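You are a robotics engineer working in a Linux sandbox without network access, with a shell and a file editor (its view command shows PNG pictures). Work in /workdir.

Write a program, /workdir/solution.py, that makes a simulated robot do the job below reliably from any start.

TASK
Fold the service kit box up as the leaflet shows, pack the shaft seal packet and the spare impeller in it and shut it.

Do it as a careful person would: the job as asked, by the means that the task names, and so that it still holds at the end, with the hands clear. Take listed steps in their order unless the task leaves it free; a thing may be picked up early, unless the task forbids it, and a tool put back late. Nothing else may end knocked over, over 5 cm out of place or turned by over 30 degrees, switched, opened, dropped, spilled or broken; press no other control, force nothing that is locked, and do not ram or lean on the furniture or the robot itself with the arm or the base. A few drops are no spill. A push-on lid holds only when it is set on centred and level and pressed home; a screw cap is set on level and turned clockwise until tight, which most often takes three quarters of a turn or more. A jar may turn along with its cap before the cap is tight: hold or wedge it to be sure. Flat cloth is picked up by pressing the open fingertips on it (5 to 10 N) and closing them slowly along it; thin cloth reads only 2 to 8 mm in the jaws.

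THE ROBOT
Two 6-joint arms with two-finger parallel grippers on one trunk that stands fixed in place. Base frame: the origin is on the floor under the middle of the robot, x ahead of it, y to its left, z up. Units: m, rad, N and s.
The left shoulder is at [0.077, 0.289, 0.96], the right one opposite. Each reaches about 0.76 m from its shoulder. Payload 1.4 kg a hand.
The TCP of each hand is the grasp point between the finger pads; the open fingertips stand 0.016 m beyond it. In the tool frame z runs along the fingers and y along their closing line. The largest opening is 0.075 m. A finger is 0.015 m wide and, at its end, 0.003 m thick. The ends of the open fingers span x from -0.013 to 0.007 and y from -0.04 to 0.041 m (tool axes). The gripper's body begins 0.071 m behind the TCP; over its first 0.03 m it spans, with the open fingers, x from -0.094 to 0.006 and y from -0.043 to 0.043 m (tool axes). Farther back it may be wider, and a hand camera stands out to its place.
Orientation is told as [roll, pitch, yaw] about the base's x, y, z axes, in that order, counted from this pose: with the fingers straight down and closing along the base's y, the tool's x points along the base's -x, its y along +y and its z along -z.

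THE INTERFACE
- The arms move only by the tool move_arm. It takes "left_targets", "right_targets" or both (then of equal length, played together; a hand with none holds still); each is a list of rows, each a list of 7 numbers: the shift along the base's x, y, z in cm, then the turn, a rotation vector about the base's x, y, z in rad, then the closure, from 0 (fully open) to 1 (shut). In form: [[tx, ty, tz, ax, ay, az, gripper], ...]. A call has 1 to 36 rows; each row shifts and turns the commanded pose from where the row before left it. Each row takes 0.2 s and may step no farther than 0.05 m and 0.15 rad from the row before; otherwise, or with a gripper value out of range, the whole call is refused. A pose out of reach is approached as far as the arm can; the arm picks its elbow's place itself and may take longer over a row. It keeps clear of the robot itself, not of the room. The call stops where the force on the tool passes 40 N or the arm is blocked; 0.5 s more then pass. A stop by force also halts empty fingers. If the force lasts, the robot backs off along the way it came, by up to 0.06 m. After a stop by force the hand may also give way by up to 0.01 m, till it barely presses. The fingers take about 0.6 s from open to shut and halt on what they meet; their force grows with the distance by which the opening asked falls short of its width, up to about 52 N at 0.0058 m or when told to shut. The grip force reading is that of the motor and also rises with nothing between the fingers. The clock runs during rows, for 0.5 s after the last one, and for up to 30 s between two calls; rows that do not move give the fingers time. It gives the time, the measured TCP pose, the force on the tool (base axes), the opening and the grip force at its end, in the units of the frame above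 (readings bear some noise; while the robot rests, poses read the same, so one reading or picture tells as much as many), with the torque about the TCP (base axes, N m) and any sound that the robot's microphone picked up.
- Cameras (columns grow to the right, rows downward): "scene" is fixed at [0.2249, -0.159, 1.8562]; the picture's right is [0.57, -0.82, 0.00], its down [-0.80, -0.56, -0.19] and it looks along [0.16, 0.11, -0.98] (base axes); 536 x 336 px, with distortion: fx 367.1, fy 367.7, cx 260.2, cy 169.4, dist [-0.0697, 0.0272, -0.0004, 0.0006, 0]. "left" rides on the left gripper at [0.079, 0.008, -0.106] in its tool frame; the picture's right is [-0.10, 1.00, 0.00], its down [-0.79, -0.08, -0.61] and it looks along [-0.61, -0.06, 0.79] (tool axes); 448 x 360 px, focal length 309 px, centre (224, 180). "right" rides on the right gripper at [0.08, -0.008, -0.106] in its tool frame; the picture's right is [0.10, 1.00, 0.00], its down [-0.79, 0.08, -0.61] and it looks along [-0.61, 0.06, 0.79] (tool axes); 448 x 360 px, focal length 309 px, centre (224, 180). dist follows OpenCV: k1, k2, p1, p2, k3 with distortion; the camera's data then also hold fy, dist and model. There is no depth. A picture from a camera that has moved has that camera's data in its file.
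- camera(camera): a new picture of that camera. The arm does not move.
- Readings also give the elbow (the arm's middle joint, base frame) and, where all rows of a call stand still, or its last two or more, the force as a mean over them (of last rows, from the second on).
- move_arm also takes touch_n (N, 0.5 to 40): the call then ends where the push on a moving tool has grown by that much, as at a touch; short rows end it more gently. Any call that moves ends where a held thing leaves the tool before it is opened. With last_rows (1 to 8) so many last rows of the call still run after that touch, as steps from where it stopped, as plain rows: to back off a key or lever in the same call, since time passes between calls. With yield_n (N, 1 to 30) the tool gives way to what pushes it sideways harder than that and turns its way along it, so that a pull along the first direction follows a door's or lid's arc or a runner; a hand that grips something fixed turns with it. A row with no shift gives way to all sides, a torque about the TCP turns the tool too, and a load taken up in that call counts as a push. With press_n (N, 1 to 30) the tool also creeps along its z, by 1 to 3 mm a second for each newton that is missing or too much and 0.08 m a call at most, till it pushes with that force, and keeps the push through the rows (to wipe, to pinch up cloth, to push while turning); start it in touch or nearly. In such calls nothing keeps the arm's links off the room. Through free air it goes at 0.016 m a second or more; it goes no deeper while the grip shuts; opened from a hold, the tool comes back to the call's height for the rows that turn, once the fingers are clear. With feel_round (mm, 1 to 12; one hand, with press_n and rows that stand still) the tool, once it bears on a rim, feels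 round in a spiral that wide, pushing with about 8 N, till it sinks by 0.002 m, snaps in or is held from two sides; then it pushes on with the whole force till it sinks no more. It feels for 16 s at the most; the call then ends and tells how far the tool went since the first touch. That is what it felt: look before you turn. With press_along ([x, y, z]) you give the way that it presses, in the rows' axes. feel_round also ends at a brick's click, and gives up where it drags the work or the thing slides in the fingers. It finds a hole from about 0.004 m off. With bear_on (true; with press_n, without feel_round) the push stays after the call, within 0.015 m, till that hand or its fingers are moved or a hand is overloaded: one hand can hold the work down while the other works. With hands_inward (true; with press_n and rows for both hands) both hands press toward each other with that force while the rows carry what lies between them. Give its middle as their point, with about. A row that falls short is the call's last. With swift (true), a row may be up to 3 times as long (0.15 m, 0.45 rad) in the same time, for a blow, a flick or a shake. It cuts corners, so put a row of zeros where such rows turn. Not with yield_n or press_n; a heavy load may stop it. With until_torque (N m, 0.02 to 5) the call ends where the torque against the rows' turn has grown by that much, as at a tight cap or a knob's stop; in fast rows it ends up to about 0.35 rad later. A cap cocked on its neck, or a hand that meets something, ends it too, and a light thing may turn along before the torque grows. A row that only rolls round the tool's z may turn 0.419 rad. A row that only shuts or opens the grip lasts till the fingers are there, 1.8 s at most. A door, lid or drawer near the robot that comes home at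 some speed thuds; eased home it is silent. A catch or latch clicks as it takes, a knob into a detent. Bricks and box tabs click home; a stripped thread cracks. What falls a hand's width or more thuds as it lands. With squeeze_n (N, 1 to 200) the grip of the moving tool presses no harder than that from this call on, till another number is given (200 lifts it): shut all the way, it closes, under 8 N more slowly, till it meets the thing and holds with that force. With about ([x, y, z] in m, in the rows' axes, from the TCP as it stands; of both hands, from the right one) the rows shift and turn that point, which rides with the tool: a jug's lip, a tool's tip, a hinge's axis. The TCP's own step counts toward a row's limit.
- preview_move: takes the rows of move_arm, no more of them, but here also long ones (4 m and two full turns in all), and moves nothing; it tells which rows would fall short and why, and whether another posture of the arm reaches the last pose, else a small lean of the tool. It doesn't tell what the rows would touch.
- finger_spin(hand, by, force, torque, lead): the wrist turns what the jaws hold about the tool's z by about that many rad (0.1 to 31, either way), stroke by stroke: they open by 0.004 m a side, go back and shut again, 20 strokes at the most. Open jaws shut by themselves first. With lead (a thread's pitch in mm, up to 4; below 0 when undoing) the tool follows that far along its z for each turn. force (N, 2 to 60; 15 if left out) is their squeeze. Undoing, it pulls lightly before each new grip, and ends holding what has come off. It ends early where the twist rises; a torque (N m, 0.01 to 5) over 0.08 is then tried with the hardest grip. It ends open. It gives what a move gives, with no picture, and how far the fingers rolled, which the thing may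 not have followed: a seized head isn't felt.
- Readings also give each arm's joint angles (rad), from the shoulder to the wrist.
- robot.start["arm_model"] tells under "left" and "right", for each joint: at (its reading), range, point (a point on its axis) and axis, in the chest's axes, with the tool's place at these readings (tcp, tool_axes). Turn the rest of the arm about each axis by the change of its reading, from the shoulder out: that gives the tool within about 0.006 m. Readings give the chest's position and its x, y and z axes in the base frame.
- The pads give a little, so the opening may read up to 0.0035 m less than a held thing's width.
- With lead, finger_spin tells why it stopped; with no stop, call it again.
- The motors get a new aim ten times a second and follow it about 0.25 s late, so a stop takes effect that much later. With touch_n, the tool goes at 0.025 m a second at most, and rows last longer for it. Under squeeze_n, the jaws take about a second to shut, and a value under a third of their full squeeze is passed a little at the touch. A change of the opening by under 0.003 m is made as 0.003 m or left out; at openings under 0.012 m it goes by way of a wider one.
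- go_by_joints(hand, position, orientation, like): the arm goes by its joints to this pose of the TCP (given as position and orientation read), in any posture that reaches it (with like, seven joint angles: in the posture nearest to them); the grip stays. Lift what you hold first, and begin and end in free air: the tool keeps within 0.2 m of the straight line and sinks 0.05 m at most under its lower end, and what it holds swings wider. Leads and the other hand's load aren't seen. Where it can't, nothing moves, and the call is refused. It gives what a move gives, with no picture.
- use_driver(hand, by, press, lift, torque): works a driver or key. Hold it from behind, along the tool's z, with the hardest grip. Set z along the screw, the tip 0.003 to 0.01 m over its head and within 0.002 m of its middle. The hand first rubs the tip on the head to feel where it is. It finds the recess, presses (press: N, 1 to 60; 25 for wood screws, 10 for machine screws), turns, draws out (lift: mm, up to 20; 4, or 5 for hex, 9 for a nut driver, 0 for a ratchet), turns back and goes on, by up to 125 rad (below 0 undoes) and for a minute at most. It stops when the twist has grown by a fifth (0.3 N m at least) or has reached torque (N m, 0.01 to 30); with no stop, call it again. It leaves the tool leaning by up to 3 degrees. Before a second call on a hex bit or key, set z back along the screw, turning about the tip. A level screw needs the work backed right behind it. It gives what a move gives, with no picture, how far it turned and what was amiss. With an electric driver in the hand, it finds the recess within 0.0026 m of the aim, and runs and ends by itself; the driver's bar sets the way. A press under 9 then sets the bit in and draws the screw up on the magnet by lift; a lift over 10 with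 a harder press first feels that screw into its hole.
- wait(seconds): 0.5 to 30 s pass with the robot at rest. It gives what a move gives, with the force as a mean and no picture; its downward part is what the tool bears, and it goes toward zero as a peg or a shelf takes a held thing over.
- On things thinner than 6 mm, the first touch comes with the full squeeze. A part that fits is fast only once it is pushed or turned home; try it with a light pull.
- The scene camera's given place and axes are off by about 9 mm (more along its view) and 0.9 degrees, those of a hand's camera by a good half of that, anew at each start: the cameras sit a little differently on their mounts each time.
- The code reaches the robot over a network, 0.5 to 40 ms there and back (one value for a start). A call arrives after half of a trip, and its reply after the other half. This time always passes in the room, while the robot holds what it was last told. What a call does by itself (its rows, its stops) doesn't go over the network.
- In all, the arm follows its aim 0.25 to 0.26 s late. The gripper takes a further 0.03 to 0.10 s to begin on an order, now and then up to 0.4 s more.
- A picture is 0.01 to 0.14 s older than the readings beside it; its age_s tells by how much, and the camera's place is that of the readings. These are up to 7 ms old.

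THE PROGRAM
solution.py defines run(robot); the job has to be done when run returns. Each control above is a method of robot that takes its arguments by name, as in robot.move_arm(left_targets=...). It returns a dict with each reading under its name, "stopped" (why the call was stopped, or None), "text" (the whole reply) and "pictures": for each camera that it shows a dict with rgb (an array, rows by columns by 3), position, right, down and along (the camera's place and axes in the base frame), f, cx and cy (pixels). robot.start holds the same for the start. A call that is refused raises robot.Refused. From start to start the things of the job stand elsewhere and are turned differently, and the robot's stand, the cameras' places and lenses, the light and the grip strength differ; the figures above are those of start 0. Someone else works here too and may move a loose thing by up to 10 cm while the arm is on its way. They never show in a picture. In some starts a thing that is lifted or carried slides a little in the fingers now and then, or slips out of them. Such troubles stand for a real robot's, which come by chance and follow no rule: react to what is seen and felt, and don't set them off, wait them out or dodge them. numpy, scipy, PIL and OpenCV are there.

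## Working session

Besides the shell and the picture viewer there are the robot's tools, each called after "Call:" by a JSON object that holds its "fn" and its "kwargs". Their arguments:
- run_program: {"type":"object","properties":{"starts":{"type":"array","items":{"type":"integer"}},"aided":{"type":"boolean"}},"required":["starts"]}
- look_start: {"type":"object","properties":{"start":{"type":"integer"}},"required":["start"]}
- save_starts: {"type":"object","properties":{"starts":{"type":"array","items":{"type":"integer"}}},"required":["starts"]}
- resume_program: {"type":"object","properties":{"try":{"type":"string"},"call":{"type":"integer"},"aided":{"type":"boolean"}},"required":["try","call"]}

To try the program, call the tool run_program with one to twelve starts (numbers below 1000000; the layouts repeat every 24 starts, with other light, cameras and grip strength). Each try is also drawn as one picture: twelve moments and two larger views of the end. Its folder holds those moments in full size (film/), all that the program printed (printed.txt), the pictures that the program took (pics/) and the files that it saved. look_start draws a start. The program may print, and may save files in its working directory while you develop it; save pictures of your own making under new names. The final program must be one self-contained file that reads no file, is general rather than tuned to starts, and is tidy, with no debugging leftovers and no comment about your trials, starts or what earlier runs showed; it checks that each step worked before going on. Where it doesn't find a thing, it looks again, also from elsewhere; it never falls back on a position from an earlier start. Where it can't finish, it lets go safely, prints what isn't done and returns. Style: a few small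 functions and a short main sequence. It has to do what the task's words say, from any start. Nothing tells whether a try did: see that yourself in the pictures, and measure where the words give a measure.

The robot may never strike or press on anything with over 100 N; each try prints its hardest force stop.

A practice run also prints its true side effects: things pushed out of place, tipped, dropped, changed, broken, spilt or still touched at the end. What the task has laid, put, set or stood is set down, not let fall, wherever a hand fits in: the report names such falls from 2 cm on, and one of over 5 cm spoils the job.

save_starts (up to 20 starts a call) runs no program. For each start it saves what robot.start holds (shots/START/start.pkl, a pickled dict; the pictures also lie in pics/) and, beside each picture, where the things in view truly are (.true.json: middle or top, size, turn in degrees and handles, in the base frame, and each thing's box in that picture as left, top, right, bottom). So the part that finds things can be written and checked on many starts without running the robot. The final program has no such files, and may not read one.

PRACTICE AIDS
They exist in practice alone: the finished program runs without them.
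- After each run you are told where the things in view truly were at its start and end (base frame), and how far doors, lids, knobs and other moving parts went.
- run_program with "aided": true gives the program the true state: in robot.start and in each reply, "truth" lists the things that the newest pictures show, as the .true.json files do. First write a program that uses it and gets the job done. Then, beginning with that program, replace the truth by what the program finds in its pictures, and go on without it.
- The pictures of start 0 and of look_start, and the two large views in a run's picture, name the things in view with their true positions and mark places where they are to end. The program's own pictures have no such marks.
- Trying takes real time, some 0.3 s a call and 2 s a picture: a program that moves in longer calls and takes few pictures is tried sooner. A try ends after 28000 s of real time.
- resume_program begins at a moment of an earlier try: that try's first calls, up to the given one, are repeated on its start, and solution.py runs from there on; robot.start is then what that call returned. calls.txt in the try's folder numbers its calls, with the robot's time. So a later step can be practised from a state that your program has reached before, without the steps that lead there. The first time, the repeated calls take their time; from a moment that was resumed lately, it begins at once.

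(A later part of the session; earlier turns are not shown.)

```bash
cd /workdir; cat dev/p4.py; cat dev/p6.py
```

```text
from p3 import *

# ---------------------------------------------------------------- the packet and the impeller

LEANS = np.arange(-10, 46, 5)
PACKED = {"packet": vec(31, 3, CARD), "impeller": vec(-41, 3, CARD)}
RADIUS = {"packet": 43, "impeller": 27}
# how far beyond its middle a fingertip goes down to draw an item: the impeller is too smooth unless its hub is hooked
HOOK = {"packet": 0, "impeller": 20}

# a hand, its place over the table, and how far its fingers lean ahead
VANTAGES = [("right", 350, -170, -5), ("right", 450, -170, 22), ("left", 450, 80, 22), ("right", 440, -40, 0),
            ("right", 500, -300, 15), ("left", 380, 150, 0)]


def see_item(rig, item, camera, within):
    """Look for an item round its last known place, and tell whether it was seen.

    The scene camera is the less exact, so it overrules that place only if the item has clearly moved.
    """
    overview, far, known = rig.overview(camera), camera == "scene", rig.items[item][0]
    allowed = ~grown(~rig.table | rig.leaflet | far & rig.box_cells(overview.eye), 2) & (GRID[..., 0] < 860)
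    place, yaw, agrees = overview.find_item(item, known, allowed, within, far)
    print("see", item, camera, place[:2], yaw, round(agrees, 2))
    seen = agrees > (0.65 if far else 0.45)
    if seen and np.linalg.norm((place - known)[:2]) >= 22 * far:
        rig.items[item] = place, yaw
    return seen


def look_down(rig, name, x, y, lean):
    """Take a hand to where its camera has a wide view of the table."""
    hover(rig, name, rig.local(vec(x, y, 920)), rig.axes.T @ leaning(0, lean) @ upright(180))


def look_around(rig, see):
    """Try each hand's camera from several places, till one sees what is wanted."""
    for name, *vantage in VANTAGES:
        look_down(rig, name, *vantage)
        seen = see(name)
        withdraw(rig, name)
        if seen:
            return True
    return False


def find_item(rig, item, from_above=True):
    withdraw(rig, *HANDS)
    if from_above and see_item(rig, item, "scene", 1000):
        return
    if not look_around(rig, lambda name: see_item(rig, item, name, 1000)):
        raise Stuck(f"the {item} is not to be seen")


def item_place(rig, item):
    return rig.local(rig.items[item][0]) * [1, 1, 0]


def other_cells(rig, item):
    """The cells that the other item covers."""
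    return silhouette([hull for n, pose in rig.items.items() if n != item for hull in item_hulls(n, *pose)])


def obstacles(rig, item):
    """Points of the raised card and of the other item's top, in the box frame."""
    return np.r_[raised_card(rig), rig.local(GRID[other_cells(rig, item)][::2]) * [1, 1, 0] + 16 * Z]


def grasp_paths(rig, item, name, places, sides):
    """For each place, camera side and lean: the fingertips' place, the tool axes, and a score for going down there."""
    axes = np.array([[leaning(side, -lean) @ upright(side) for lean in LEANS] for side in sides])
    tips = places[:, None, None] + 7 * axes[..., 2] / -axes[..., 2:, 2] + (7 + 6 * np.abs(axes[..., 2:, 0])) * Z
    axes = np.broadcast_to(axes, tips.shape + (3,))
    score = rate(rig, name, tips[..., None, :] + [0 * Z, 70 * Z], np.stack([axes] * 2, -3), np.zeros((2, 3)))[0]
    things = obstacles(rig, item)
    room = np.array([clearance(things, t, a, 66) for t, a in zip(tips, axes)])
    return tips, axes, score - np.abs(LEANS - 10) / 150 - np.maximum(1.5 - room / 4, 0)


def pick_paths(rig, item, name):
    yaw = rig.items[item][1] - rig.belief.x[3]
    sides = (yaw, yaw + 180) if item == "packet" else range(0, 360, 15)
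    return grasp_paths(rig, item, name, item_place(rig, item)[None], sides)


def plan_carry(rig, item, goals, goal_sides, goal_cost):
    """The best hand, and its poses for picking up and for setting down, which share one lean."""
    best = (-np.inf,)
    for name in HANDS:
        *pick, first = pick_paths(rig, item, name)
        first = rig.vary(first)
        *put, second = grasp_paths(rig, item, name, goals, goal_sides)
        second = second - np.reshape(goal_cost, (-1, 1, 1))
        for k in range(len(LEANS)):
            i, j = (np.unravel_index(s[..., k].argmax(), s.shape[:2]) + (k,) for s in (first, second))
            score = min(first[i], second[j]) + 0.1 * (first[i] + second[j])
            if score > best[0]:
                best = score, name, [a[i] for a in pick], [a[j] for a in put]
    return best


def pick_up(rig, item, name, tip, axes):
    """Close the jaws on the item with the fingertips down on the table, and lift it a little."""
    rig.to(name, tip + 28 * Z, axes)
    rig.to(name, tip, force=-1.5 * Z, speed=40)
    rig.stay(name)
    rig.play()
    rig.debug("down", name)
    if rig.at(name)[0][2] > tip[2] + 9:
        raise Stuck(f"a finger came down on the {item}")
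    rig.to(name, force=0 * Z)
    rig.jaws(name, 0)
    rig.play(squeeze_n=20)
    rig.debug("gripped", name)
    if abs(rig.arms[name].opening - SIZES[item][1]) > 9:
        raise Stuck(f"the {item} is not in the jaws")
    rig.to(name, tip + 25 * Z)


def set_down(rig, item, name, tip, axes):
    """Lower the item till it bears, and let go. Tells whether it got all the way down."""
    rig.to(name, tip + 30 * Z, axes)
    rig.stay(name)
    rig.play()
    if rig.at(name)[0][2] < tip[2] + 38:
        rig.to(name, tip + 12 * Z)
        rig.to(name, tip, force=-2.5 * Z, speed=25)
        rig.stay(name, 2)
        rig.play()
    rig.debug("set", name)
    if abs(rig.arms[name].opening - SIZES[item][1]) > 9:
        raise Stuck(f"the {item} has slipped out")
    down = rig.at(name)[0][2] < tip[2] + 10
    rig.to(name, force=0 * Z)
    if down:
        rig.jaws(name, 66)
    rig.to(name, tip + (80 if down else 120) * Z)
    rig.play()
    return down


def close_in(rig, item, *goal):
    """Bring a hand over the item, going by its own camera. Returns the plan for carrying it, or None."""
    misses = 0
    for _ in range(6):
        score, name, (tip, axes), put = plan_carry(rig, item, *goal)
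        print("carry", item, name, round(score, 2), tip, axes[:, 2] * 10, put[0], put[1][:, 0] * 10)
        if score < 0.1:
            return None
        rig.arms[name].point, over = TIP, tip + 20 * Z - 50 * axes[:, 2]
        if np.linalg.norm(rig.at(name)[0] - over) < 16 and np.linalg.norm(logm(rig.at(name)[1] @ axes.T)) < 0.4:
            return name, (tip, axes), put
        withdraw(rig, other(name))
        hover(rig, name, over, axes)
        if not see_item(rig, item, name, 130):
            find_item(rig, item, from_above=misses % 2 == 0)
            misses += 1
    raise Stuck(f"the {item} could not be closed in on")


def carry(rig, item, goals, goal_sides, goal_cost=0):
    """Take an item to the best of the goals, low over the table. Tells whether any could be reached."""
    plan = close_in(rig, item, goals, goal_sides, goal_cost)
    if not plan:
        return False
    name, (tip, axes), (goal, put) = plan
    pick_up(rig, item, name, tip, axes)
    whence = rig.arms[name].pose()
    way, things = np.linspace(tip, goal, 30), obstacles(rig, item)
    heights = np.clip(22 + np.max(things[:, 2] * (cdist(way[:, :2], things[:, :2]) < 85), 1), 25, 73)
    rise = max(np.argmax(heights > 25) - 1, 0)
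    rig.to(name, way[rise] + 25 * Z, speed=100)
    rig.to(name, way[rise] + heights.max() * Z)
    hover(rig, name, goal + heights.max() * Z, put, width=0)
    for _ in range(3):
        if np.linalg.norm(goal) < SIDE:
            rig.look(name)
            rig.to(name, goal + 73 * Z, put)
        rig.debug("carried", name)
        if set_down(rig, item, name, goal, put):
            rig.items[item] = rig.origin + rig.axes @ (goal * [1, 1, 0]), rig.items[item][1] + logm(put @ axes.T)[2] / DEG
            return True
    tip, axes = rig.local(whence[0]), rig.axes.T @ whence[1]
    hover(rig, name, tip + 73 * Z, axes, width=0)
    set_down(rig, item, name, tip, axes)
    raise Stuck(f"the {item} could not be set down")


def plan_draw(rig, item):
    """The best hand, its tool axes, where its lower fingertip goes down from the item's middle, and the way to draw."""
    room = distance_to(~rig.table | rig.leaflet | rig.box_cells() | other_cells(rig, item))
    card, place, home = rig.belief.outline()[::3], rig.items[item][0], rig.arms["right"].shoulder
    best = (-np.inf,)
    for name, roll, lean, toward, far in product(HANDS, (90, -90), range(38, 69, 6), range(-60, 61, 15), range(50, 211, 40)):
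        way, radial = bearing(place - home) + toward, bearing(place - rig.arms[name].shoulder)
        path = place - np.linspace(0.3, 1, 6)[:, None] * far * heading(way)
        axes = rig.axes.T @ leaning(radial, lean) @ upright(radial + roll)
        touch = HOOK[item] * heading(radial) @ rig.axes + SIZES[item] * Z
        tips = rig.local(np.array([place, path[-1]])) + touch + axes @ (TIP - finger(-Z, axes, OPEN))
        score, balls = rate(rig, name, np.linspace(*tips, 4), np.array([axes] * 4), np.array([-5 * Z] * 4))
        gap = min((cdist(balls[:4].reshape(-1, 3), card).min(1) - np.tile(RADII, 4)).min() + 35, lookup(room, path).min())
        score -= lean / 100 + far / 1000 + HOOK[item] * ((way - radial) / 130) ** 2 + max(50 - gap, 0) / 5
        score -= max(np.linalg.norm((path[-1] - home)[:2]) - 515, 0) / 80
        if score > best[0]:
            best = score, name, axes, touch, -far * heading(way) @ rig.axes
    return best


def draw_in(rig, item):
    """Press a fingertip on an item that is too far off to be gripped, and draw it nearer."""
    score, name, axes, touch, shift = plan_draw(rig, item)
    print("draw", item, name, round(score, 2), shift, round(np.arccos(-axes[2, 2]) / DEG))
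    if score < -2.5:
        return
    rig.arms[name].point = finger(-Z, axes, OPEN)
    rig.travel(name, item_place(rig, item) + 75 * Z + 0.2 * shift, axes, width=OPEN)
    rig.stay(name)
    rig.play()
    before = item_place(rig, item)
    if see_item(rig, item, name, 130) and np.linalg.norm(item_place(rig, item) - before) < 35:
        top = item_place(rig, item) + touch
        rig.to(name, top + 25 * Z)
        rig.to(name, top, speed=30)
        rig.to(name, force=-5 * Z)
        rig.to(name, force=2 * unit(shift) - 5 * Z)
        rig.to(name, top + shift, speed=40)
        rig.to(name, force=-5 * Z)
        rig.play()
        rig.debug("drawn", name)
    withdraw(rig, name)
    find_item(rig, item)


def free_spots(rig, item, way, later):
    """The best places to leave an item: within easy reach, out of the way, and if possible of the way later on."""
    def short(cells, margin):
        return np.maximum(margin - distance_to(cells), 0)

    reach = np.linalg.norm((GRID - rig.arms["right"].shoulder)[..., :2], axis=2)
    crowded = (short(~rig.table, 48) + short(other_cells(rig, item), 72)
               + short(rig.leaflet | rig.box_cells() | way, RADIUS[item] + 30))
    cost = (np.interp(reach, (250, 350, 480, 595, 700), (2, 0, 0, 0.5, 8)) + crowded / 15
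            + short(rig.leaflet | later, RADIUS[item] + 35) / 45 + np.linalg.norm(GRID - rig.items[item][0], axis=2) / 1500)
    return GRID[::4, ::4].reshape(-1, 3)[np.argsort(cost[::4, ::4], None)[:4]]


def put_aside(rig, item, way=False, later=False):
    """Take an item to a free spot. If the right hand can't grip it, move the one that crowds it or draw it nearer."""
    withdraw(rig, *HANDS)
    for neighbour in set(rig.items) - {item}:
        see_item(rig, neighbour, "scene", 1000)
    apart = {n: np.linalg.norm((place - rig.items[item][0])[:2]) for n, (place, _) in rig.items.items()}
    movable = [n for n in sorted(apart, key=apart.get) if apart[n] < 88 and pick_paths(rig, n, "right")[2].max() > 0.2]
    if movable:
        spots = free_spots(rig, movable[0], way, later)
        if np.linalg.norm((spots[0] - rig.items[movable[0]][0])[:2]) > 18:
            carry(rig, movable[0], rig.local(spots) * [1, 1, 0], range(0, 360, 15), np.arange(len(spots)) / 10)
    else:
        draw_in(rig, item)
    withdraw(rig, *HANDS)
    find_box_again(rig)


def shows_in_box(rig, item, overview):
    floor = (np.abs(rig.local(GRID)[..., :2]) < (SIDE, END)).all(-1)
    print("inside", item, *(lambda p, _, a: (rig.local(p), round(a, 2)))(*overview.find_item(item, rig.origin, floor, 80)))
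    return overview.find_item(item, rig.origin, floor, 80)[2] > 0.35


def lies_in_box(rig, item):
    name = peer(rig, PACKED[item] + 110 * Z, -10, (0, 150, 180, 210))
    picture = rig.picture(name)
    rig.belief.loosen(3, 1)
    rig.look(name, picture)
    inside = shows_in_box(rig, item, rig.overview(name, picture))
    withdraw(rig, name, other(name))
    return inside


def pack(rig, item):
    """Set an item down in the box, unless it has slipped into it already."""
    if not (rig.retries and lies_in_box(rig, item)):
        for _ in range(5):
            if carry(rig, item, PACKED[item][None], (0, 180)):
                break
            put_aside(rig, item, silhouette(item_hulls(item, *rig.items[item])))
        if not lies_in_box(rig, item):
            raise Stuck(f"the {item} is not in the box")
    del rig.items[item]
from p5 import *
from contextlib import suppress

# ---------------------------------------------------------------- the job


def map_table(rig, overview):
    box = rig.box_cells(overview.eye)
    table = overview.find_table(box)
    rig.table, rig.leaflet = filled(table | ~grown(~box, 12)), overview.find_leaflet(box, table | box)
    if rig.leaflet.any():
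        rig.leaflet_distance = distance_to(rig.leaflet)
        toward = GRID[rig.leaflet] - rig.belief.origin
        rig.leaflet_lean = 0.4 * unit(toward[np.linalg.norm(toward, axis=1).argmin()] * [1, 1, 0])


def see_blank(rig, overview):
    """Search all the table for the flat blank, and tell whether it was seen."""
    place, yaw, _ = overview.find_box(vec(420, 100, TABLE), range(-180, 180, 4), rig.belief.angles, 400)
    place, yaw, agrees = overview.find_box(place, yaw + np.arange(-4, 4.1), rig.belief.angles, 30)
    if agrees > 0.7:
        rig.belief.place_box(place, yaw)
        rig.use_box_frame()
    return agrees > 0.7


def survey(rig):
    """Find the blank, learn the errors of both arms and of the scene camera on it, map the table and find the items."""
    before = rig.robot.start["pictures"]["scene"]
    withdraw(rig, *HANDS)
    picture, hidden = rig.picture("scene"), rig.hidden_at_start
    picture = dict(picture, rgb=np.where(hidden[..., None], picture["rgb"], before["rgb"]))
    from_above = see_blank(rig, rig.overview("scene", picture, hidden))
    if not from_above and not look_around(rig, lambda name: see_blank(rig, rig.overview(name))):
        raise Stuck("the blank is not to be seen")
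    place = rig.belief.origin
    map_table(rig, rig.overview("scene", picture, hidden))
    for name in HANDS:
        calibrate(rig, name)
        withdraw(rig, name)
    rig.scene_shift = rig.scene_shift + from_above * (rig.belief.origin - place) * [1, 1, 0]
    map_table(rig, rig.overview("scene", picture, hidden))
    look_down(rig, *VANTAGES[0])
    rig.table = filled(rig.table | rig.overview("right").find_table(rig.table))
    rig.table_depth = distance_to(~rig.table) - distance_to(rig.table)
    rig.items = {item: (vec(900, 0, TABLE), 0) for item in SIZES}
    for item in SIZES:
        find_item(rig, item)


# Where the arms can do each step: poses of the box (x, y, yaw) that span such a region, the handiest first.
# Then the points of the box that need the table under them, with the margin that each wants.
BAYS = {
    "sides": ([(405, 70, 62), (400, 0, 60), (385, 160, 55), (455, 130, 75), (430, 20, 74), (360, 50, 58), (420, 170, 64)],
              [(-149, 0, 35), (149, 0, 35), (0, 50, 60)]),
    "ear-": ([(405, 70, 55), (400, -70, 25), (400, 60, 28), (500, -40, 30), (385, 160, 55), (440, 110, 68), (380, 0, 62)],
             [(0, 20, 60)]),
    "ear+": ([(375, -10, 12), (345, -60, 30), (345, 50, 12), (350, 85, -5), (400, -60, 15), (400, 35, -5), (425, -20, -5)],
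             [(0, 20, 60), (0, 160, 40)]),
    "front": ([(412, 60, 27), (350, -50, 30), (360, 130, 20), (420, 130, 30), (470, 50, 20), (450, -50, 0), (370, 90, 0)],
              [(0, -195, 35), (-45, -72, 20), (0, 20, 60)]),
    "back ear+": ([(412, 60, 27), (360, -40, 30), (370, 130, 10), (435, 50, 25), (430, 135, 25), (400, 130, 42)],
                  [(0, 20, 60)]),
    "flap": ([(412, 60, 27), (405, -60, 25), (405, 95, 28), (420, 110, 40), (500, -50, 22), (490, 50, 28), (420, -60, 40)],
             [(0, 326, 35), (0, 200, 60), (0, 0, 50)]),
    "wing-": ([(485, 0, 39), (440, -80, 42), (445, 110, 45), (480, 130, 55), (560, -50, 29), (560, 10, 36), (510, -70, 32)],
              [(-136, 215, 35), (0, 0, 50)]),
    "wing+": ([(485, 0, 39), (434, -70, 25), (434, 35, 25), (470, 35, 38), (525, -30, 40), (500, 40, 41), (445, -10, 12)],
              [(0, 215, 60), (0, 0, 50)]),
    "back": ([(422, 48, 8), (400, 130, 5), (455, 50, 8), (450, 130, 20), (440, -30, 0), (400, 30, 3), (435, 85, 15)],
             [(-86, 0, 15), (0, 0, 60)]),
    "lid": ([(415, 30, 12), (360, -60, 25), (360, 85, 15), (420, 70, 25), (460, -10, 10), (440, -60, 0), (400, 40, 0),
             (440, 55, 8)],
            [(-60, -60, 15), (0, 0, 60)]),
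}
ROLLED = np.array([90 * (n.startswith(("side", "front")) or n in ("top", "inner")) for n in NAMES])


def best_pose(rig, bay, now, angles):
    """The pose in a bay where the box is well borne and clear of the leaflet; the present one if it will do."""
    corners, supports = (np.array(part, float) for part in BAYS[bay])
    poses = np.random.default_rng(0).dirichlet(np.full(len(corners), 0.2), 1500) @ corners
    outside = np.linalg.norm((poses - now) / POSE_SCALE, axis=1).min() > 1
    poses = np.r_[[now], poses]

    def placed(points):
        return poses[:, None] * [1, 1, 0] + points @ expm(poses[:, 2:] * DEG * Z).swapaxes(1, 2)

    overhang = np.maximum(supports[:, 2] - lookup(rig.table_depth, placed(supports * [1, 1, 0])), 0).sum(1)
    leaflet = lookup(rig.leaflet_distance, placed(box_outline(0 * Z, 0, angles)[::8]), 999).min(1)
    cost = overhang / 12 + (np.maximum(70 - leaflet, 0) / 30) ** 2 + np.linalg.norm((poses - corners[0]) / POSE_SCALE, axis=1) / 15
    cost[0] += 99 if outside else -0.9
    return poses[cost.argmin()]


def swept(start, goal, angles):
    """The cells that the box passes over between two poses."""
    return silhouette([hull for x, y, yaw in np.linspace(start, goal, 8) for hull in box_hulls(vec(x, y, TABLE), yaw, angles)])


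def room_needed(rig, first):
    """The part of the table that the box will need from one bay on."""
    cells, now, bays = rig.box_cells(), rig.belief.pose, list(BAYS)
    for k in range(bays.index(first), len(bays)):
        angles = ROLLED * (k > bays.index("front"))
        before, now = now, best_pose(rig, bays[k], now, angles)
        cells |= swept(before, now, angles)
    return cells


def clear_way(rig, way, bay):
    """Put aside any item that lies in the way, unless it is in the box."""
    for item in rig.items:
        for _ in range(4):
            see_item(rig, item, "scene", 1000)
            gap = lookup(distance_to(way), rig.items[item][0][None])
            if gap > RADIUS[item] + 14 or np.linalg.norm(item_place(rig, item)) < 75:
                break
            put_aside(rig, item, way, room_needed(rig, bay))


def bring_box(rig, bay):
    """Move the box to where the arms can do the next step."""
    for _ in range(8):
        now = rig.belief.pose
        goal = best_pose(rig, bay, now, rig.belief.angles)
        if np.linalg.norm((goal - now) / POSE_SCALE) < 1:
            return
        print("bring", bay, now, goal)
        clear_way(rig, swept(now, goal, rig.belief.angles), bay)
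        walls = [wall for wall in ("side+", "side-") if rig.belief.angle(wall) > 75]
        if walls:
            slide_box(rig, goal, grips(rig, walls))
        else:
            drag_blank(rig, now + (goal - now) / max(1, np.linalg.norm((goal - now) / vec(130, 130, 28))))
    raise Stuck("the box could not be brought within reach")


def make_room(rig):
    clear_way(rig, room_needed(rig, "sides"), "sides")


def fold_side(rig, panel):
    fold_flap(rig, panel, pins(rig, BASE_PLACES, {panel: 152}), 152, 82)


def lid_pins(rig, places, state):
    """Holds with a fingertip well out on the lid, but short of its flap."""
    holds = pins(rig, places, state)
    foremost = holds.tips[:, 1] + OPEN / 2 * np.abs(holds.axes[:, 1, 1])
    return holds._replace(cost=holds.cost + np.maximum(190 - foremost, 0) / 40 + np.maximum(foremost - 252, 0) / 10)


def fold_wing(rig, panel):
    if panel == "wing-":
        holds = lid_pins(rig, LID_PLACES + 20 * X, {panel: 138})
    else:
        holds = pins(rig, WING_HOLDS, {panel: 138}, opening=SHUT)
    fold_flap(rig, panel, holds, 152, 84)


def turn_ear(rig, m, n):
    panel = ("front" if n < 0 else "back") + " ear" + "+-"[m < 0]
    fold_ear(rig, m, n, grips(rig) if (m, n) == (1, 1) else pins(rig, np.r_[BASE_PLACES[::2], LID_PLACES], {panel: 141}))


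def fold_front(rig):
    fold_flap(rig, "front", pins(rig, FRONT_HOLDS), 92, 22)


def fold_inner(rig):
    if rig.clicks < 2:
        if rig.retries:
            fold_front(rig)
        roll_front(rig, pins(rig, FRONT_HOLDS))
    rig.belief.loosen(3, 1)
    for panel in np.array(NAMES)[ROLLED > 0]:
        rig.belief.expect(panel, 90, 1.5)


def fold_lid_flap(rig):
    fold_flap(rig, "flap", lid_pins(rig, LID_PLACES, {"flap": 135}), 135, 60)


def raise_back(rig):
    if rig.retries:
        rig.belief.expect("lid", rig.belief.angle("lid"), 20)
    if not rig.retries or review(rig, "back") < 32:
        push_back_up(rig, lift_lid(rig))
    if review(rig, "back") < 30:
        raise Stuck("the back wall does not stay up")


STEPS = [
    ("find the blank and the items", None, survey),
    ("make room on the table", None, make_room),
    ("fold the left side wall up", "sides", fold_side, "side-"),
    ("fold the right side wall up", "sides", fold_side, "side+"),
    ("turn the left front ear in", "ear-", turn_ear, -1, -1),
    ("turn the right front ear in", "ear+", turn_ear, 1, -1),
    ("fold the front wall up", "front", fold_front),
    ("roll the inner wall in till its tabs click", "front", fold_inner),
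    ("turn the right back ear in", "back ear+", turn_ear, 1, 1),
    ("turn the left back ear in", "flap", turn_ear, -1, 1),
    ("fold the lid's flap", "flap", fold_lid_flap),
    ("fold the lid's left wing", "wing-", fold_wing, "wing-"),
    ("fold the lid's right wing", "wing+", fold_wing, "wing+"),
    ("fold the back wall up", "back", raise_back),
    ("pack the seal packet", "lid", pack, "packet"),
    ("pack the impeller", "lid", pack, "impeller"),
    ("shut the lid", "lid", shut_lid),
]


def let_go(rig):
    """Stop whatever was going on and take both hands away, the higher one first unless the other is in its way."""
    for name, arm in rig.arms.items():
        arm.rewind(arm.done)
        rig.to(name, force=0 * Z)
    for name in 2 * sorted(HANDS, key=lambda name: -rig.at(name)[0][2]):
        with suppress(Stuck):
            withdraw(rig, name)


def attempt(rig, bay, step, *arguments):
    """Do a step; after a setback let go, look at the box again and try in another way."""
    for rig.retries in range(7):
        try:
            rig.jolts = 0
            if rig.retries:
                let_go(rig)
            if rig.retries and rig.table is not None:
                find_box_again(rig)
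            if bay:
                bring_box(rig, bay)
            return step(rig, *arguments)
        except Stuck as trouble:
            setback = trouble
            rig.debug(f"SETBACK {trouble}", "left")
    raise setback


def run(robot):
    rig = Rig(robot)
    for k, (_, *step) in enumerate(STEPS):
        try:
            attempt(rig, *step)
        except Stuck as trouble:
            let_go(rig)
            print(f"Not done, as {trouble}: " + "; ".join(title for title, *_ in STEPS[k:]))
            return
```

```bash
cd /workdir; cat dev/p2.py; cat dev/p5.py
```

```text
from p1b import *
import re
from itertools import product
from scipy.spatial.distance import cdist
TRUNK = np.array([[x, y, z] for x in (-30, 165) for y in (-400, 400) for z in (802, 862)], float)
POSE_SCALE = vec(14, 14, 4)
BULGES = np.random.default_rng(0).normal(size=(240, 6)) * np.linspace(0, 0.45, 240)[:, None]


# ---------------------------------------------------------------- moving

class Rig:
    """The robot: moves are queued for each hand, in the box frame, and then played together."""

    def __init__(self, robot):
        self.robot = robot
        self.belief = Belief(robot.start)
        self.arms = self.belief.arms
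        self.origin, self.axes = np.zeros(3), np.eye(3)
        self.adrift, self.items, self.clicks, self.jolts, self.retries = set(), {}, 0, 0, 0
        self.table = self.table_depth = self.leaflet = self.vantage = None
        self.leaflet_distance, self.leaflet_lean = np.full(GRID.shape[:2], 999.0), np.zeros(3)
        self.scene_shift = np.zeros(3)
        self.hidden_at_start = self.hidden(View(robot.start["pictures"]["scene"]))

    def vary(self, cost):
        """Costs with some noise on them after a setback, so that another way is tried."""
        return cost + 0.07 * self.retries * np.random.default_rng(self.retries).normal(size=np.shape(cost))

    def use_box_frame(self):
        self.origin, self.axes = self.belief.origin, self.belief.axes

    def at(self, name, commanded=False):
        """Place and axes of the hand's working point in the box frame."""
        arm = self.arms[name]
        p, R = arm.pose(arm.aim if commanded else None)
        return (p - self.origin) @ self.axes, self.axes.T @ R

    def push(self, name):
        return self.arms[name].push() @ self.axes

    def to(self, name, p=None, R=None, force=None, width=None, speed=60, spin=30):
        """Queue a straight move of the working point; what is left out stays as it is."""
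        arm = self.arms[name]
        p0, R0 = self.at(name, commanded=True)
        force0, width0 = arm.force @ self.axes, arm.width
        shift = np.zeros(3) if p is None else p - p0
        rotation = np.zeros(3) if R is None else logm(R @ R0.T)
        more = np.zeros(3) if force is None else force - force0
        seconds = np.linalg.norm([shift / speed, rotation / (spin * DEG), more / 15], axis=1).max()
        count = max(1, int(np.ceil(seconds / 0.2)))
        for u in np.arange(1, count + 1) / count:
            arm.reach(self.origin + self.axes @ (p0 + u * shift), self.axes @ expm(u * rotation) @ R0,
                      self.axes @ (force0 + u * more), width0 if width is None else width0 + u * (width - width0))

    def stay(self, name, count=1):
        self.arms[name].queue(np.zeros(6), count)

    def jaws(self, name, width):
        """Queue a row that only works the jaws, which lasts till they are there."""
        self.stay(name)
        self.arms[name].width = width
        self.stay(name, 2)

    def room(self, balls):
        """How far the balls of an arm keep from the robot's trunk and from the leaflet."""
        x, y, z = np.moveaxis(balls[..., :10, :], -1, 0)
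        trunk = np.hypot(np.maximum(x - 165, 0), np.maximum(np.abs(z - 832) - 30, 0))
        shoulder = np.sqrt((x - 60) ** 2 + (np.abs(y) - 300) ** 2 + (z - 968) ** 2) - 68
        leaflet = 0.9 * lookup(self.leaflet_distance, balls[..., :10, :] - (z[..., None] - TABLE) * self.leaflet_lean, 999)
        return (np.min([trunk, shoulder, leaflet], 0) - RADII[:10]).min(-1)

    def travel(self, name, p, R, width=None):
        """Queue a move through free air, joint by joint, bent as needed to keep high and clear of everything."""
        arm = self.arms[name]
        start = arm.aim + arm.slack(arm.aim)
        goal = solve(arm.shoulder, self.origin + self.axes @ (p - R @ arm.point), self.axes @ R)[0]

        def path(bulge, count):
            u = np.linspace(0, 1, count + 1)[:, None]
            return start + u * (goal - start) + 4 * u * (1 - u) * bulge[..., None, :]

        joints = path(BULGES, 14)
        balls = balls_of(arm.shoulder, joints, arm.opening)
        fixed = self.arms[other(name)].balls().reshape(-1, 3)
        card = self.belief.outline()[::5]
        card = card[card[:, 2] > TABLE + 20]
        gaps = cdist(balls.reshape(-1, 3), np.r_[fixed, card]) - np.r_[RADII, RADII, np.zeros(len(card))]
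        room = np.concatenate([gaps.min(1).reshape(balls.shape[:-1]) - RADII, balls[..., 2] - RADII - TABLE - 50,
                               self.room(balls)[..., None],
                               300 * np.minimum(joints - JOINT_LOW, JOINT_HIGH - joints)], -1)
        wanted = np.minimum(np.minimum(room[0, 0], room[0, -1]) - 3, 35)
        bulge = BULGES[(np.maximum(wanted - room, 0).max(1).sum(1) + 15 * np.linalg.norm(BULGES, axis=1)).argmin()]
        tcp, axes = chain(arm.shoulder, path(bulge, 24))[:2]
        pace = np.maximum(np.linalg.norm(np.diff(tcp, axis=0), axis=1) / 42,
                          np.linalg.norm(logm(axes[1:] @ axes[:-1].swapaxes(1, 2)), axis=1) / 0.125)
        for tcp, axes in zip(*chain(arm.shoulder, path(bulge, int(24 * pace.max()) + 1)[1:])[:2]):
            arm.reach(tcp + axes @ arm.point, axes, np.zeros(3), arm.width if width is None else width)

    def play(self, may_slip=False, **options):
        """Send what is queued. With `may_slip`, the hands go on to their goals when card slides out of the jaws."""
        moving = {name: arm for name, arm in self.arms.items() if arm.rows}
        count = max((len(arm.rows) for arm in moving.values()), default=0)
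        for name, arm in moving.items():
            self.stay(name, count - len(arm.rows))
        for first in range(0, count, 36):
            parts = {name: arm.rows[first:first + 36] for name, arm in moving.items()}
            reply = self.call("move_arm", **{name + "_targets": [row for row, _ in part] for name, part in parts.items()}, **options)
            if reply["stopped"]:
                return self.after_stop(reply["stopped"], may_slip)
            for hand, row, metres in re.findall(r"(left|right) hand out of reach[^(]*\(row (\d+):[^)]*short by ([\d.]+) m", reply["text"]):
                self.adrift.add(hand)
                rest = [r[:6] for arm in moving.values() for r, _ in arm.rows[first + int(row):]]
                if float(metres) > 0.02 or np.any(rest):
                    for name, arm in moving.items():
                        arm.rewind(([arm.done] + [state for _, state in parts[name]])[int(row) - (name == hand)])
                    raise Stuck("a move fell short")
            for name, arm in moving.items():
                arm.done = parts[name][-1][1]
        for arm in moving.values():
            arm.rows = []

    def after_stop(self, why, may_slip):
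        self.jolts += "force on the tool" in why
        resumed = may_slip and ("held thing" in why or "force on the tool" in why and self.jolts < 3)
        for name, arm in self.arms.items():
            goal, force = self.at(name, commanded=True), arm.force @ self.axes
            arm.rest()
            self.adrift.add(name)
            if resumed:
                self.to(name, *goal, force)
        if not resumed:
            raise Stuck("a move was cut short: " + why)
        self.play(may_slip)

    def resync(self, name):
        """In free air, make the commanded pose a known one again."""
        arm = self.arms[name]
        tcp, R = chain(arm.shoulder, arm.joints)[:2]
        orientation = Rotation.from_matrix(R @ upright(180).T).as_euler("xyz")
        arm.rest()
        self.adrift.discard(name)
        self.call("go_by_joints", hand=name, position=list(tcp / 1000), orientation=list(orientation))

    def call(self, control, **arguments):
        try:
            return self.note(getattr(self.robot, control)(**arguments))
        except self.robot.Refused as refusal:
            for name, arm in self.arms.items():
                arm.rewind(arm.done)
                self.adrift.add(name)
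            raise Stuck(f"a call was refused: {refusal}")

    def note(self, reply):
        for name, arm in self.arms.items():
            if name + "_position" in reply:
                arm.read(reply)
        self.clicks += reply.get("text", "").count("click")
        return reply

    def picture(self, camera):
        return self.call("camera", camera=camera)["pictures"][camera]

    def hidden(self, view):
        """The pixels that show the robot itself."""
        return covered(view, [TRUNK] + [hull for arm in self.arms.values() for hull in hand_hulls(arm)], 4)

    def overview(self, camera, picture=None, hidden=True):
        picture = picture or self.picture(camera)
        if camera == "scene":
            view = View(picture, 1000 * np.array(picture["position"]) + self.scene_shift)
        else:
            view = self.belief.hand_view(camera, picture)
        bare = None if self.table is None else self.table & ~self.box_cells(view.position) & ~self.leaflet
        return Overview(view, self.belief.origin[2], hidden & self.hidden(view), bare)

    def box_cells(self, *eye):
        return silhouette(box_hulls(vec(*self.belief.x[:2], TABLE), self.belief.x[3], self.belief.angles), *eye)

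    def overhang(self, points):
        """By how much points in the box frame are too near the table's edge to be pressed on."""
        return np.maximum(15 - lookup(self.table_depth, self.origin + points @ self.axes.T), 0)

    def local(self, points):
        """From the base frame to the box frame."""
        return (points - self.origin) @ self.axes

    def look(self, name, picture=None, search=True):
        """Refresh the belief from this hand's camera. If the box is not as expected, search for it round about."""
        picture, belief = picture or self.picture(name), self.belief
        share = belief.see_box(name, picture)
        if search and share < 0.68:
            yaws = belief.x[3] + np.arange(-30, 31, 2)
            place, yaw, agrees = self.overview(name, picture).find_box(belief.origin, yaws, belief.angles, 130)
            if agrees > 0.7:
                kept = belief.x.copy(), belief.cov.copy(), share
                belief.place_box(place, yaw)
                share = belief.see_box(name, picture)
                jump = np.linalg.norm((belief.pose - kept[0][[0, 1, 3]]) / POSE_SCALE)
                print("search", round(kept[2], 2), round(share, 2), round(jump, 1))
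                if share < max(kept[2], 0.55) + np.interp(jump, (1.5, 3), (0, 0.14)):
                    belief.x[:], belief.cov, share = kept
        self.use_box_frame()
        return share

    def joints_for(self, name, p, R):
        """Joint angles and reach margin for poses of the fingertips in the box frame."""
        return solve(self.arms[name].shoulder, self.origin + (p - R @ TIP) @ self.axes.T, self.axes @ R)


def leaning(toward, degrees):
    """The turn that makes fingers that point down point toward a heading."""
    return turn(np.cross(heading(toward), Z), degrees)


def calibrate(rig, name):
    """Look at the flat blank from several postures to learn where this arm and its camera truly are."""
    axes = np.array([leaning(toward, lean) @ upright(side) for lean in (10, 28)
                     for toward in range(0, 360, 45) for side in range(0, 360, 30)])
    sight = axes @ rig.arms[name].mount[1][:, 2]

    def usable(spot):
        places = vec(*spot, 110) - 40 * axes[:, :, 2] * [1, 1, 0]
        joints, margin = rig.joints_for(name, places, axes)
        room = rig.room(balls_of(rig.arms[name].shoulder, joints, OPEN))
        on_blank = np.linalg.norm((places + 90 * sight - 50 * Y) * [1, 0.6, 0], axis=1) < 150
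        fine = (margin > 0.12) & (np.abs(joints[:, 5]) < 1.4) & (room > 30) & on_blank
        return min(fine.sum(), 40) - np.linalg.norm(spot) / 10, places[fine], axes[fine], joints[fine]

    options = [option for option in map(usable, product(range(-180, 61, 60), range(-160, 81, 40))) if len(option[1]) > 4]
    if not options:
        raise Stuck(f"the blank is out of the {name} arm's reach")
    _, places, axes, joints = max(options, key=lambda option: option[0])
    wrists = joints[:, 3:] * [1, 1, 0.5]
    chosen = [np.linalg.norm(wrists - wrists.mean(0), axis=1).argmin()]
    while len(chosen) < 5:
        chosen.append(np.linalg.norm(wrists[:, None] - wrists[chosen], axis=2).min(1).argmax())
    pictures, shares = [], []
    for i in chosen[:1] + sorted(chosen[1:], key=lambda i: joints[i, 5]):
        rig.travel(name, places[i], axes[i], width=OPEN)
        rig.stay(name)
        rig.play()
        pictures.append(rig.picture(name))
        shares.append(rig.look(name, pictures[-1], search=max(shares, default=0) < 0.68))
    rig.belief.see_fingertips(name, pictures)
    rig.use_box_frame()
    if max(shares) < 0.6:
        raise Stuck(f"the {name} hand's camera does not find the blank")
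from p4 import *

# ---------------------------------------------------------------- the lid

FLAP_TORQUE = 190.0


def lift_lid(rig):
    """Take the lid by its raised flap and lift it, with the back wall, far enough for a finger to get behind it."""
    def route(slide, side, lean, backs=(0, 0, 30, 56)):
        stations = []
        for k, back in enumerate(backs):
            flap = rig.belief.angle("flap") + np.interp(back, (0, 56), (5, -10))
            R, t = panel_frame(rig, "flap", back=back, flap=flap)
            stations.append(Station(R @ vec(slide, FLAP + 22, CARD / 2) + t, jaws_across(Y, side, lean, back + flap - 90),
                                    0 if k else 50, TIP, None, min(back / 12, 1.3) * turn(X, back) @ Z))
        return stations

    choices = list(product((-35, 0, 35), (0, 180), range(-24, 25, 6)))
    name, choice = team_up(rig, choices, route, [(lean / 35) ** 2 + abs(slide) / 300 for slide, _, lean in choices],
                           grips(rig, ("side+", "side-"), 8, {"back": 60}, {"back": 80}, {"back": 95}))
    first, *stations = route(*choice, np.r_[0, 2:57:6])
    rig.to(name, first.place - 30 * first.axes[:, 2], first.axes, width=first.opening)
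    rig.to(name, first.place)
    rig.play()
    if not nip(rig, name):
        raise Stuck("the lid's flap was missed")
    for s in stations:
        rig.to(name, s.place, s.axes, s.force)
    rig.stay(name, 25)
    rig.play()
    rig.debug("held", name)
    back_off(rig, name, stations[5:])
    rig.jaws(name, 50)
    rig.to(name, stations[5].place + 50 * Z + 20 * Y)
    rig.play()
    rig.debug("lifted", name)
    rig.belief.expect("back", 20, 8)
    return name


def on_lid(rig, back, lid, radius, push, slide, axes):
    """The shut fingers on the lid's outer face, some way from its crease; they slide toward it as they push."""
    R, t = panel_frame(rig, "lid", back=back, lid=lid)
    place = R @ vec(slide, LID + radius, 0) + t
    if back + lid < 90:
        place = R @ vec(slide, FLAP, 0) + t - (FLAP - LID - radius) * Z
    return Station(place, axes, SHUT, TIP + 4 * np.sign(-axes[1, 1]) * Y, None, push * R @ (Z - 0.45 * (radius > 40) * Y))


def on_wall(side, slide, axes, force=0.0):
    """The shut fingers against the front wall (-1) or the back wall (1)."""
    return Station(vec(slide, side * (END + CARD / 2), 43), axes, SHUT, TIP - 4 * side * np.sign(axes[1, 1]) * Y,
                   -side * Y, -side * force * Y)


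def on_flap(rig, lid, flap, torque, slide, axes):
    """One finger on the flap's outer face, with the force that bends both it and the lid; the other is over the lid."""
    rest = rig.belief.angle("flap")
    flap = max(flap, rest + 3)
    R, t = panel_frame(rig, "flap", back=90, lid=lid, flap=flap)
    across = FLAP_TORQUE / 28 * min((flap - rest) / (0.575 * rest + 13), 1)
    along = (torque - across * (28 + 143 * np.cos(flap * DEG))) / (143 * np.sin(flap * DEG))
    return Station(R @ vec(slide, FLAP + 29, 0) + t, axes, 40, finger(-Y, axes, 41), None, R @ vec(0, along, across))


def push_back_up(rig, name):
    """While the other hand still holds the box, push the back wall upright and hold it till its crease has set."""
    def route(slide, side, lean, tilt, backs=(30, 60, 90)):
        stations = [on_lid(rig, back, 0, 125, 0, slide, jaws_across(Y, side, lean, tilt)) for back in backs]
        return [s._replace(force=1.3 * turn(X, back - 20) @ Z) for s, back in zip(stations, backs)]

    choice = best_route(rig, name, list(product((-35, 0, 35), (0, 180), range(-24, 25, 6), (-20, -27))), route)
    stations = route(*choice, np.r_[rig.belief.angle("back") - 2:90:7, 90])
    stations.append(stations[-1]._replace(place=stations[-1].place - 12 * Y))
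    rig.arms[name].point = stations[0].point
    rig.travel(name, stations[0].place + 90 * Z + 40 * Y, stations[0].axes, SHUT)
    rig.to(name, stations[0].place + 30 * Y)
    sweep(rig, {name: slack_start(stations)}, 30)
    back_off(rig, name, stations[3:])
    rig.to(name, stations[3].place + 70 * Z)
    withdraw(rig, name, other(name))
    rig.belief.expect("back", 42, 6)


def best_route(rig, name, choices, route):
    routes = [route(*choice) for choice in choices]
    score = rate(rig, name, np.array([[s.place for s in r] for r in routes]), np.array([[s.axes for s in r] for r in routes]),
                 np.array([s.force for s in routes[0]]), SHUT)[0] - [(c[2] / 35) ** 2 + abs(c[0]) / 300 for c in choices]
    print(name, round(score.max(), 2), choices[score.argmax()])
    return choices[score.argmax()]


# the angles of the back wall and the lid, how far from the lid's crease the finger pushes, and how hard
LOWER = [(42, 0, 125, 0), (54, 0, 125, 0.1), (64, 0, 125, 0.45), (74, 0, 125, 0.8), (83, 0, 125, 1.1), (90, 0, 125, 1.3),
         (90, 5, 112, 1.4), (90, 12, 98, 2), (90, 20, 85, 2.7), (90, 28, 73, 3.15), (90, 36, 63, 3.65), (90, 43, 55, 4.2),
         (90, 48, 50, 4.6), (90, 54, 44, 5.2)]
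# the same for a lid that has been down before and keeps its crease
LOWER_AGAIN = [(44, 50, 8, 0), (54, 50, 8, 0.5), (63, 50, 8, 1.5), (72, 50, 8, 2.5), (80, 50, 8, 3.5), (86, 50, 8, 4.2),
               (90, 50, 8, 4.6), (90, 51, 20, 4.4), (90, 53, 32, 4), (90, 55, 42, 3.6), (90, 56, 46, 3.6), (90, 57, 46, 3.6)]
# the angles of the lid and its flap, and the torque that the lid's crease puts up
TUCK = [(42, 54, 0), (53, 56, 0), (60, 62, 150), (60, 70, 200), (60, 78, 200), (61, 86, 205), (62, 94, 230), (63, 101, 250),
        (65, 105, 250), (69, 105, 250), (73, 103, 250), (77, 101, 250)]


def tuck_lid(rig):
    """One hand brings the lid down from behind and then backs the box, while the other tucks the flap in."""
    lowering = LOWER if rig.belief.angle("lid") < 25 else LOWER_AGAIN

    def rear_route(slide, side, lean, steps=[lowering[k] for k in (0, 5, 9, -1)]):
        axes = jaws_across(Y, side, lean, -27)
        return [on_lid(rig, *step, slide, axes) for step in steps] + [on_wall(1, slide, axes, 7)]

    def front_route(slide, side, lean, steps=[TUCK[k] for k in (0, 8, -1)]):
        axes = jaws_across(-Y, side, lean, -30)
        return [on_wall(-1, slide, axes)] + [on_flap(rig, *step, slide, axes) for step in steps]

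    rear, front = sorted(HANDS, key=lambda name: -rig.local(rig.arms[name].shoulder)[1])
    choices = list(product((-20, 0, 20), (0, 180), range(-24, 25, 6)))
    pushing, tucking = best_route(rig, rear, choices, rear_route), best_route(rig, front, choices, front_route)
    stop, start = front_route(*tucking)[0], rear_route(*pushing)[0]
    approach(rig, front, stop.place + 70 * Z - 30 * Y, stop.axes)
    approach(rig, rear, start.place + 90 * Z + 45 * Y, start.axes)
    (stop, *tuck), (*lower, backing) = front_route(*tucking, TUCK), rear_route(*pushing, lowering)
    for name, s, behind in ((front, stop, -18 * Y), (rear, lower[0], 35 * Y)):
        rig.jaws(name, SHUT)
        rig.arms[name].point = s.point
        rig.to(name, s.place + behind)
    rig.play()
    sweep(rig, {rear: lower[:12], front: [stop._replace(force=-0.6 * (s.force @ Y) * Y) for s in lower[:12]]}, 0)
    rig.to(front, stop.place - 35 * Y, force=0 * Z)
    rig.to(front, vec(tucking[0], -115, 165))
    rig.play()
    sweep(rig, {rear: (lower[11:] + lower[-1:] * 4)[:5], front: tuck[:1] * 3 + tuck[1:3]}, 0)
    round_corner = [backing._replace(place=backing.place + offset, normal=None, force=0 * Z)
                    for offset in (vec(0, -25, 45), vec(0, 30, 40), vec(0, 30, 0), vec(0, 10, 0))]
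    sweep(rig, {rear: round_corner + [backing._replace(force=-(s.force[1] + 0.5) * Y) for s in tuck[2:]],
                front: tuck[2:3] * 4 + tuck[2:]}, 0)
    rig.debug("tucked", front)
    rig.arms[front].point = finger(Y, stop.axes, 41)
    level = jaws_across(-Y, *tucking[1:], 3)
    rig.to(front, R=level, force=-5 * Z, width=56)
    rig.to(rear, force=-1.5 * Y)
    rig.play(may_slip=True)
    rig.debug("shifted", front)
    rig.arms[front].point = finger(Y, level, 57)
    rig.to(front, vec(tucking[0], -35, 55), force=-7 * Z, speed=20)
    rig.to(front, force=-13 * Z)
    rig.stay(front, 40)
    rig.play(may_slip=True)
    rig.debug("pressed", front)
    rig.to(rear, backing.place + 20 * Y, force=0 * Z)
    withdraw(rig, rear, front)


def lid_angle(rig):
    """The slope of the lid as seen from the side, 90 being level; 0 if the packet shows from above."""
    if shows_in_box(rig, "packet", rig.overview("scene")):
        return 0
    for panel in ("back", "lid", "flap", "wing+", "wing-"):
        rig.belief.expect(panel, 90, 2)
    return review(rig, "lid") + rig.belief.angle("back") - 90


def press_lid(rig):
    holds = pins(rig, np.array([vec(x, -35, 60) for x in (-30, 0, 30)]), opening=SHUT)
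    scores = np.array([rate(rig, name, holds.tips[:, None], holds.axes[:, None], -HOLD * Z[None])[0] for name in HANDS])
    hand, j = np.unravel_index(scores.argmax(), scores.shape)
    take_hold(rig, HANDS[hand], holds, j)
    rig.stay(HANDS[hand], 30)
    rig.play()
    withdraw(rig, HANDS[hand])


def shut_lid(rig):
    tuck_lid(rig)
    for _ in range(3):
        angle = lid_angle(rig)
        if angle > 85:
            return
        if angle < 65:
            for panel, rest in (("back", 47), ("lid", 45), ("flap", 78)):
                rig.belief.expect(panel, rest, 8)
            raise Stuck("the lid has sprung open")
        press_lid(rig)
    raise Stuck("the lid does not go right down")
```

```bash
cd /workdir; cat dev/sec.sh; cat dev/sol_full.py; sh dev/sec.sh 124_start71 ep front 200 | tail -32
```

```text
#!/bin/bash
# sec.sh RUN_startK FROM TO : log lines between two call numbers
awk -v a=$2 -v b=$3 '{n=($1=="!")?$2:$1; if(n+0>0 && n==n+0) c=n} c>=a && c<=b' /workdir/runs/$1/log.txt | sed 's/| est.*//; s/ w[0-9.]* g[0-2] / /; s/ w[0-9.]* g[0-2]$//' | cut -c1-${4:-150}
import sys; sys.path.insert(0,'/workdir/dev')
from p6 import *
from devkit import *
def dbg(g,tag,h=''):
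    if tag.startswith(SNAP): g.picture(h)
    if not tag.startswith(QUIET): show(g,tag,h[:1])
QUIET=("bear",)
SNAP=("none",)
Rig.debug=dbg
_look=Rig.look
def lk(g,h,*a,**k):
    o=g.belief.pose; s=_look(g,h,*a,**k); print('look',h,round(s,2),g.belief.pose-o); return s
Rig.look=lk
TAGS='surv room sm sp em ep front roll bp bm flap wm wp back pk pi shut'.split()
def mk(tag,step):
    def f(g): attempt(g,*step[1:])
    f.__name__=tag; globals()[tag+'_']=f; return f
ALL=[mk(t,s) for t,s in zip(TAGS,STEPS)]
def run(robot): staged(robot,Rig,ALL)
```

```bash
cd /workdir; for d in runs/12[234]_start*; do echo -n "$d "; grep -h "measure front " $d/printed.txt | grep -v ear | tr '\n' ' ' | cut -c1-100; echo; done
```

```text
runs/123_start44 
runs/124_start51 
runs/124_start54 
runs/124_start55 
runs/124_start56 
runs/124_start57 
runs/124_start59 
runs/124_start62 
runs/124_start63 
runs/124_start68 
runs/124_start69 
runs/124_start70 
runs/124_start71 
```

```bash
cd /workdir; ls runs | tail -20; ls runs/124_start71; grep -n "measure front " runs/124_start*/log.txt | grep -v "front ear" | cut -c1-120; grep -n -B22 "measure front [0-9]" runs/124_start71/log.txt | head -40 | cut -c1-210
```

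```text
121_start35
121_start38
121_start39
121_start44
121_start45
121_start46
121_start47
123_start44
124_start51
124_start54
124_start55
124_start56
124_start57
124_start59
124_start62
124_start63
124_start68
124_start69
124_start70
124_start71
calls.txt
film
film.png
log.txt
pics
pics.pkl
printed.txt
solution.py
runs/124_start51/log.txt:175:measure front 35
runs/124_start54/log.txt:179:measure front 39
runs/124_start55/log.txt:178:measure front 36
runs/124_start56/log.txt:178:measure front 35
runs/124_start57/log.txt:193:measure front 36
runs/124_start59/log.txt:177:measure front 35
runs/124_start62/log.txt:163:measure front 36
runs/124_start63/log.txt:186:measure front 39
runs/124_start68/log.txt:178:measure front 39
runs/124_start69/log.txt:181:measure front 35
runs/124_start70/log.txt:186:measure front 35
runs/124_start71/log.txt:217:measure front 25
runs/124_start71/log.txt:278:measure front 49
runs/124_start71/log.txt:318:measure front 50
runs/124_start71/log.txt:376:measure front 45
runs/124_start71/log.txt:438:measure front 15
runs/124_start71/log.txt:461:measure front 37
runs/124_start71/log.txt:519:measure front 45
runs/124_start71/log.txt:578:measure front 10
runs/124_start71/log.txt:597:measure front 26
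195-share 1.9 right (-12, 0, 6, -28) hold [ 0.  55.   6.5] [-0.  -5.9 -8.1] [ 0.   8.1 -5.9]
196-look left 0.91 [-0.9 -0.2  0. ]
197-273 hold l:-6,61,3 P0,0,-17 w74.9 g0 box[418  60 741] 27 t0
198-look right 0.91 [-1.9 -0.9 -0.3]
199-276 at edge r:-12,-181,-1 P0,5,-4 w74.9 g2
200-277 lifted 71 -25 r:-15,-111,64 P-0,0,1 w74.6 g0 tp=3 in=-2
201-278 at edge r:-14,-181,-1 P0,5,-4 w74.9 g2
202-279 lifted 84 -17 r:-14,-126,67 P0,3,-3 w74.9 g0 fr=14 tp=65 in=13
203-280 dwelt r:-14,-124,67 P0,3,-3 w74.9 g1 tp=67
204-281 released r:-14,-195,-0 P0,-0,-1 w74.6 g0 fr=0 tp=34 in=-0
205-282 swept [ -12.  -169.3   14.9] [0. 0. 0.] r:-14,-171,12 P0,0,1 w74.6 g1
206-283 swept [ -12.  -163.1   32.4] [ 0.  -0.2 -0.5] r:-13,-153,33 P0,1,0 w74.6 g1 fr=6 tp=50 in=4
207-284 swept [ -12.  -153.7   48.7] [ 0.  -0.3 -0.6] r:-14,-144,44 P-0,1,2 w74.6 g0 fr=11 tp=53
208-285 swept [ -12.  -141.5   64.2] [ 0.  -0.5 -0.7] r:-14,-134,58 P-0,1,2 w74.6 g1 fr=15 tp=59 in=7
209-286 swept [ -12.  -126.8   75.9] [ 0.2 -0.7 -0.2] r:-14,-125,72 P0,2,1 w74.9 g1 fr=23
210-287 swept [ -12.  -109.9   82.3] [ 0.2 -0.6 -0. ] r:-12,-111,81 P0,2,0 w62.4 g1 fr=30 tp=63 in=8
211-288 swept [-12.  -91.3  85.5] [ 0.1 -0.7 -0.1] r:-11,-90,86 P1,2,-0 w51.1 g1 fr=39 tp=69 in=9
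212-289 swept [-12.  -75.2  86.1] [-0.  -1.  -0.3] r:-10,-71,87 P0,1,-1 w35.8 g0 fr=16 tp=38 in=-0
213-290 swept [-12.  -75.2  86.1] [-0.1 -1.7 -0.4] r:-11,-67,87 P0,0,-0 w35.8 g0
214-291 swept [-12.  -75.2  86.1] [-0.2 -2.3 -0.5] r:-11,-69,87 P0,-0,-1 w35.8 g0
215-292 held r:-11,-69,87 P0,-0,-1 w35.8 g0
216-coarse 25.0 look right 0.95 [ 2.7  0.4 -0.3]
217:measure front 25
--
256-336 slid r:-1,-67,2 P-0,0,-11 w9.4 g3 tp=61
257-338 eased r:-1,-68,13 P0,0,2 w8.6 g28 tp=59
258-340 eased r:-2,-68,13 P0,0,2 w9.4 g4
259-341 slid r:-4,-67,2 P-0,0,-11 w9.4 g4 tp=61 in=119
260-343 eased r:-1,-68,17 P0,0,0 w8.6 g20 tp=59 in=120
261-345 eased r:-1,-68,16 P1,0,0 w9.1 g5 tp=60 in=119
262-346 slid r:-2,-67,11 P1,0,-14 w8.4 g56
263-348 eased r:-1,-68,16 P0,0,1 w8.6 g26
264-350 eased r:-1,-68,17 P1,0,0 w9.1 g8
265-351 slid r:-4,-68,2 P0,0,-12 w9.1 g9 tp=61 in=118
266-353 eased r:-2,-68,16 P0,0,1 w8.4 g32 tp=59 in=121
267-355 eased r:-1,-68,18 P1,0,-0 w10.1 g3
268-356 slid r:-4,-68,3 P-0,0,-10 w9.6 g0 tp=60 in=119
269-358 eased r:-2,-69,16 P1,0,-0 w8.4 g35 tp=58 in=121
270-360 eased r:-1,-68,16 P1,0,0 w8.9 g16 tp=60 in=120
271-361 slid r:-4,-70,2 P0,0,-12 w14.9 g0
```

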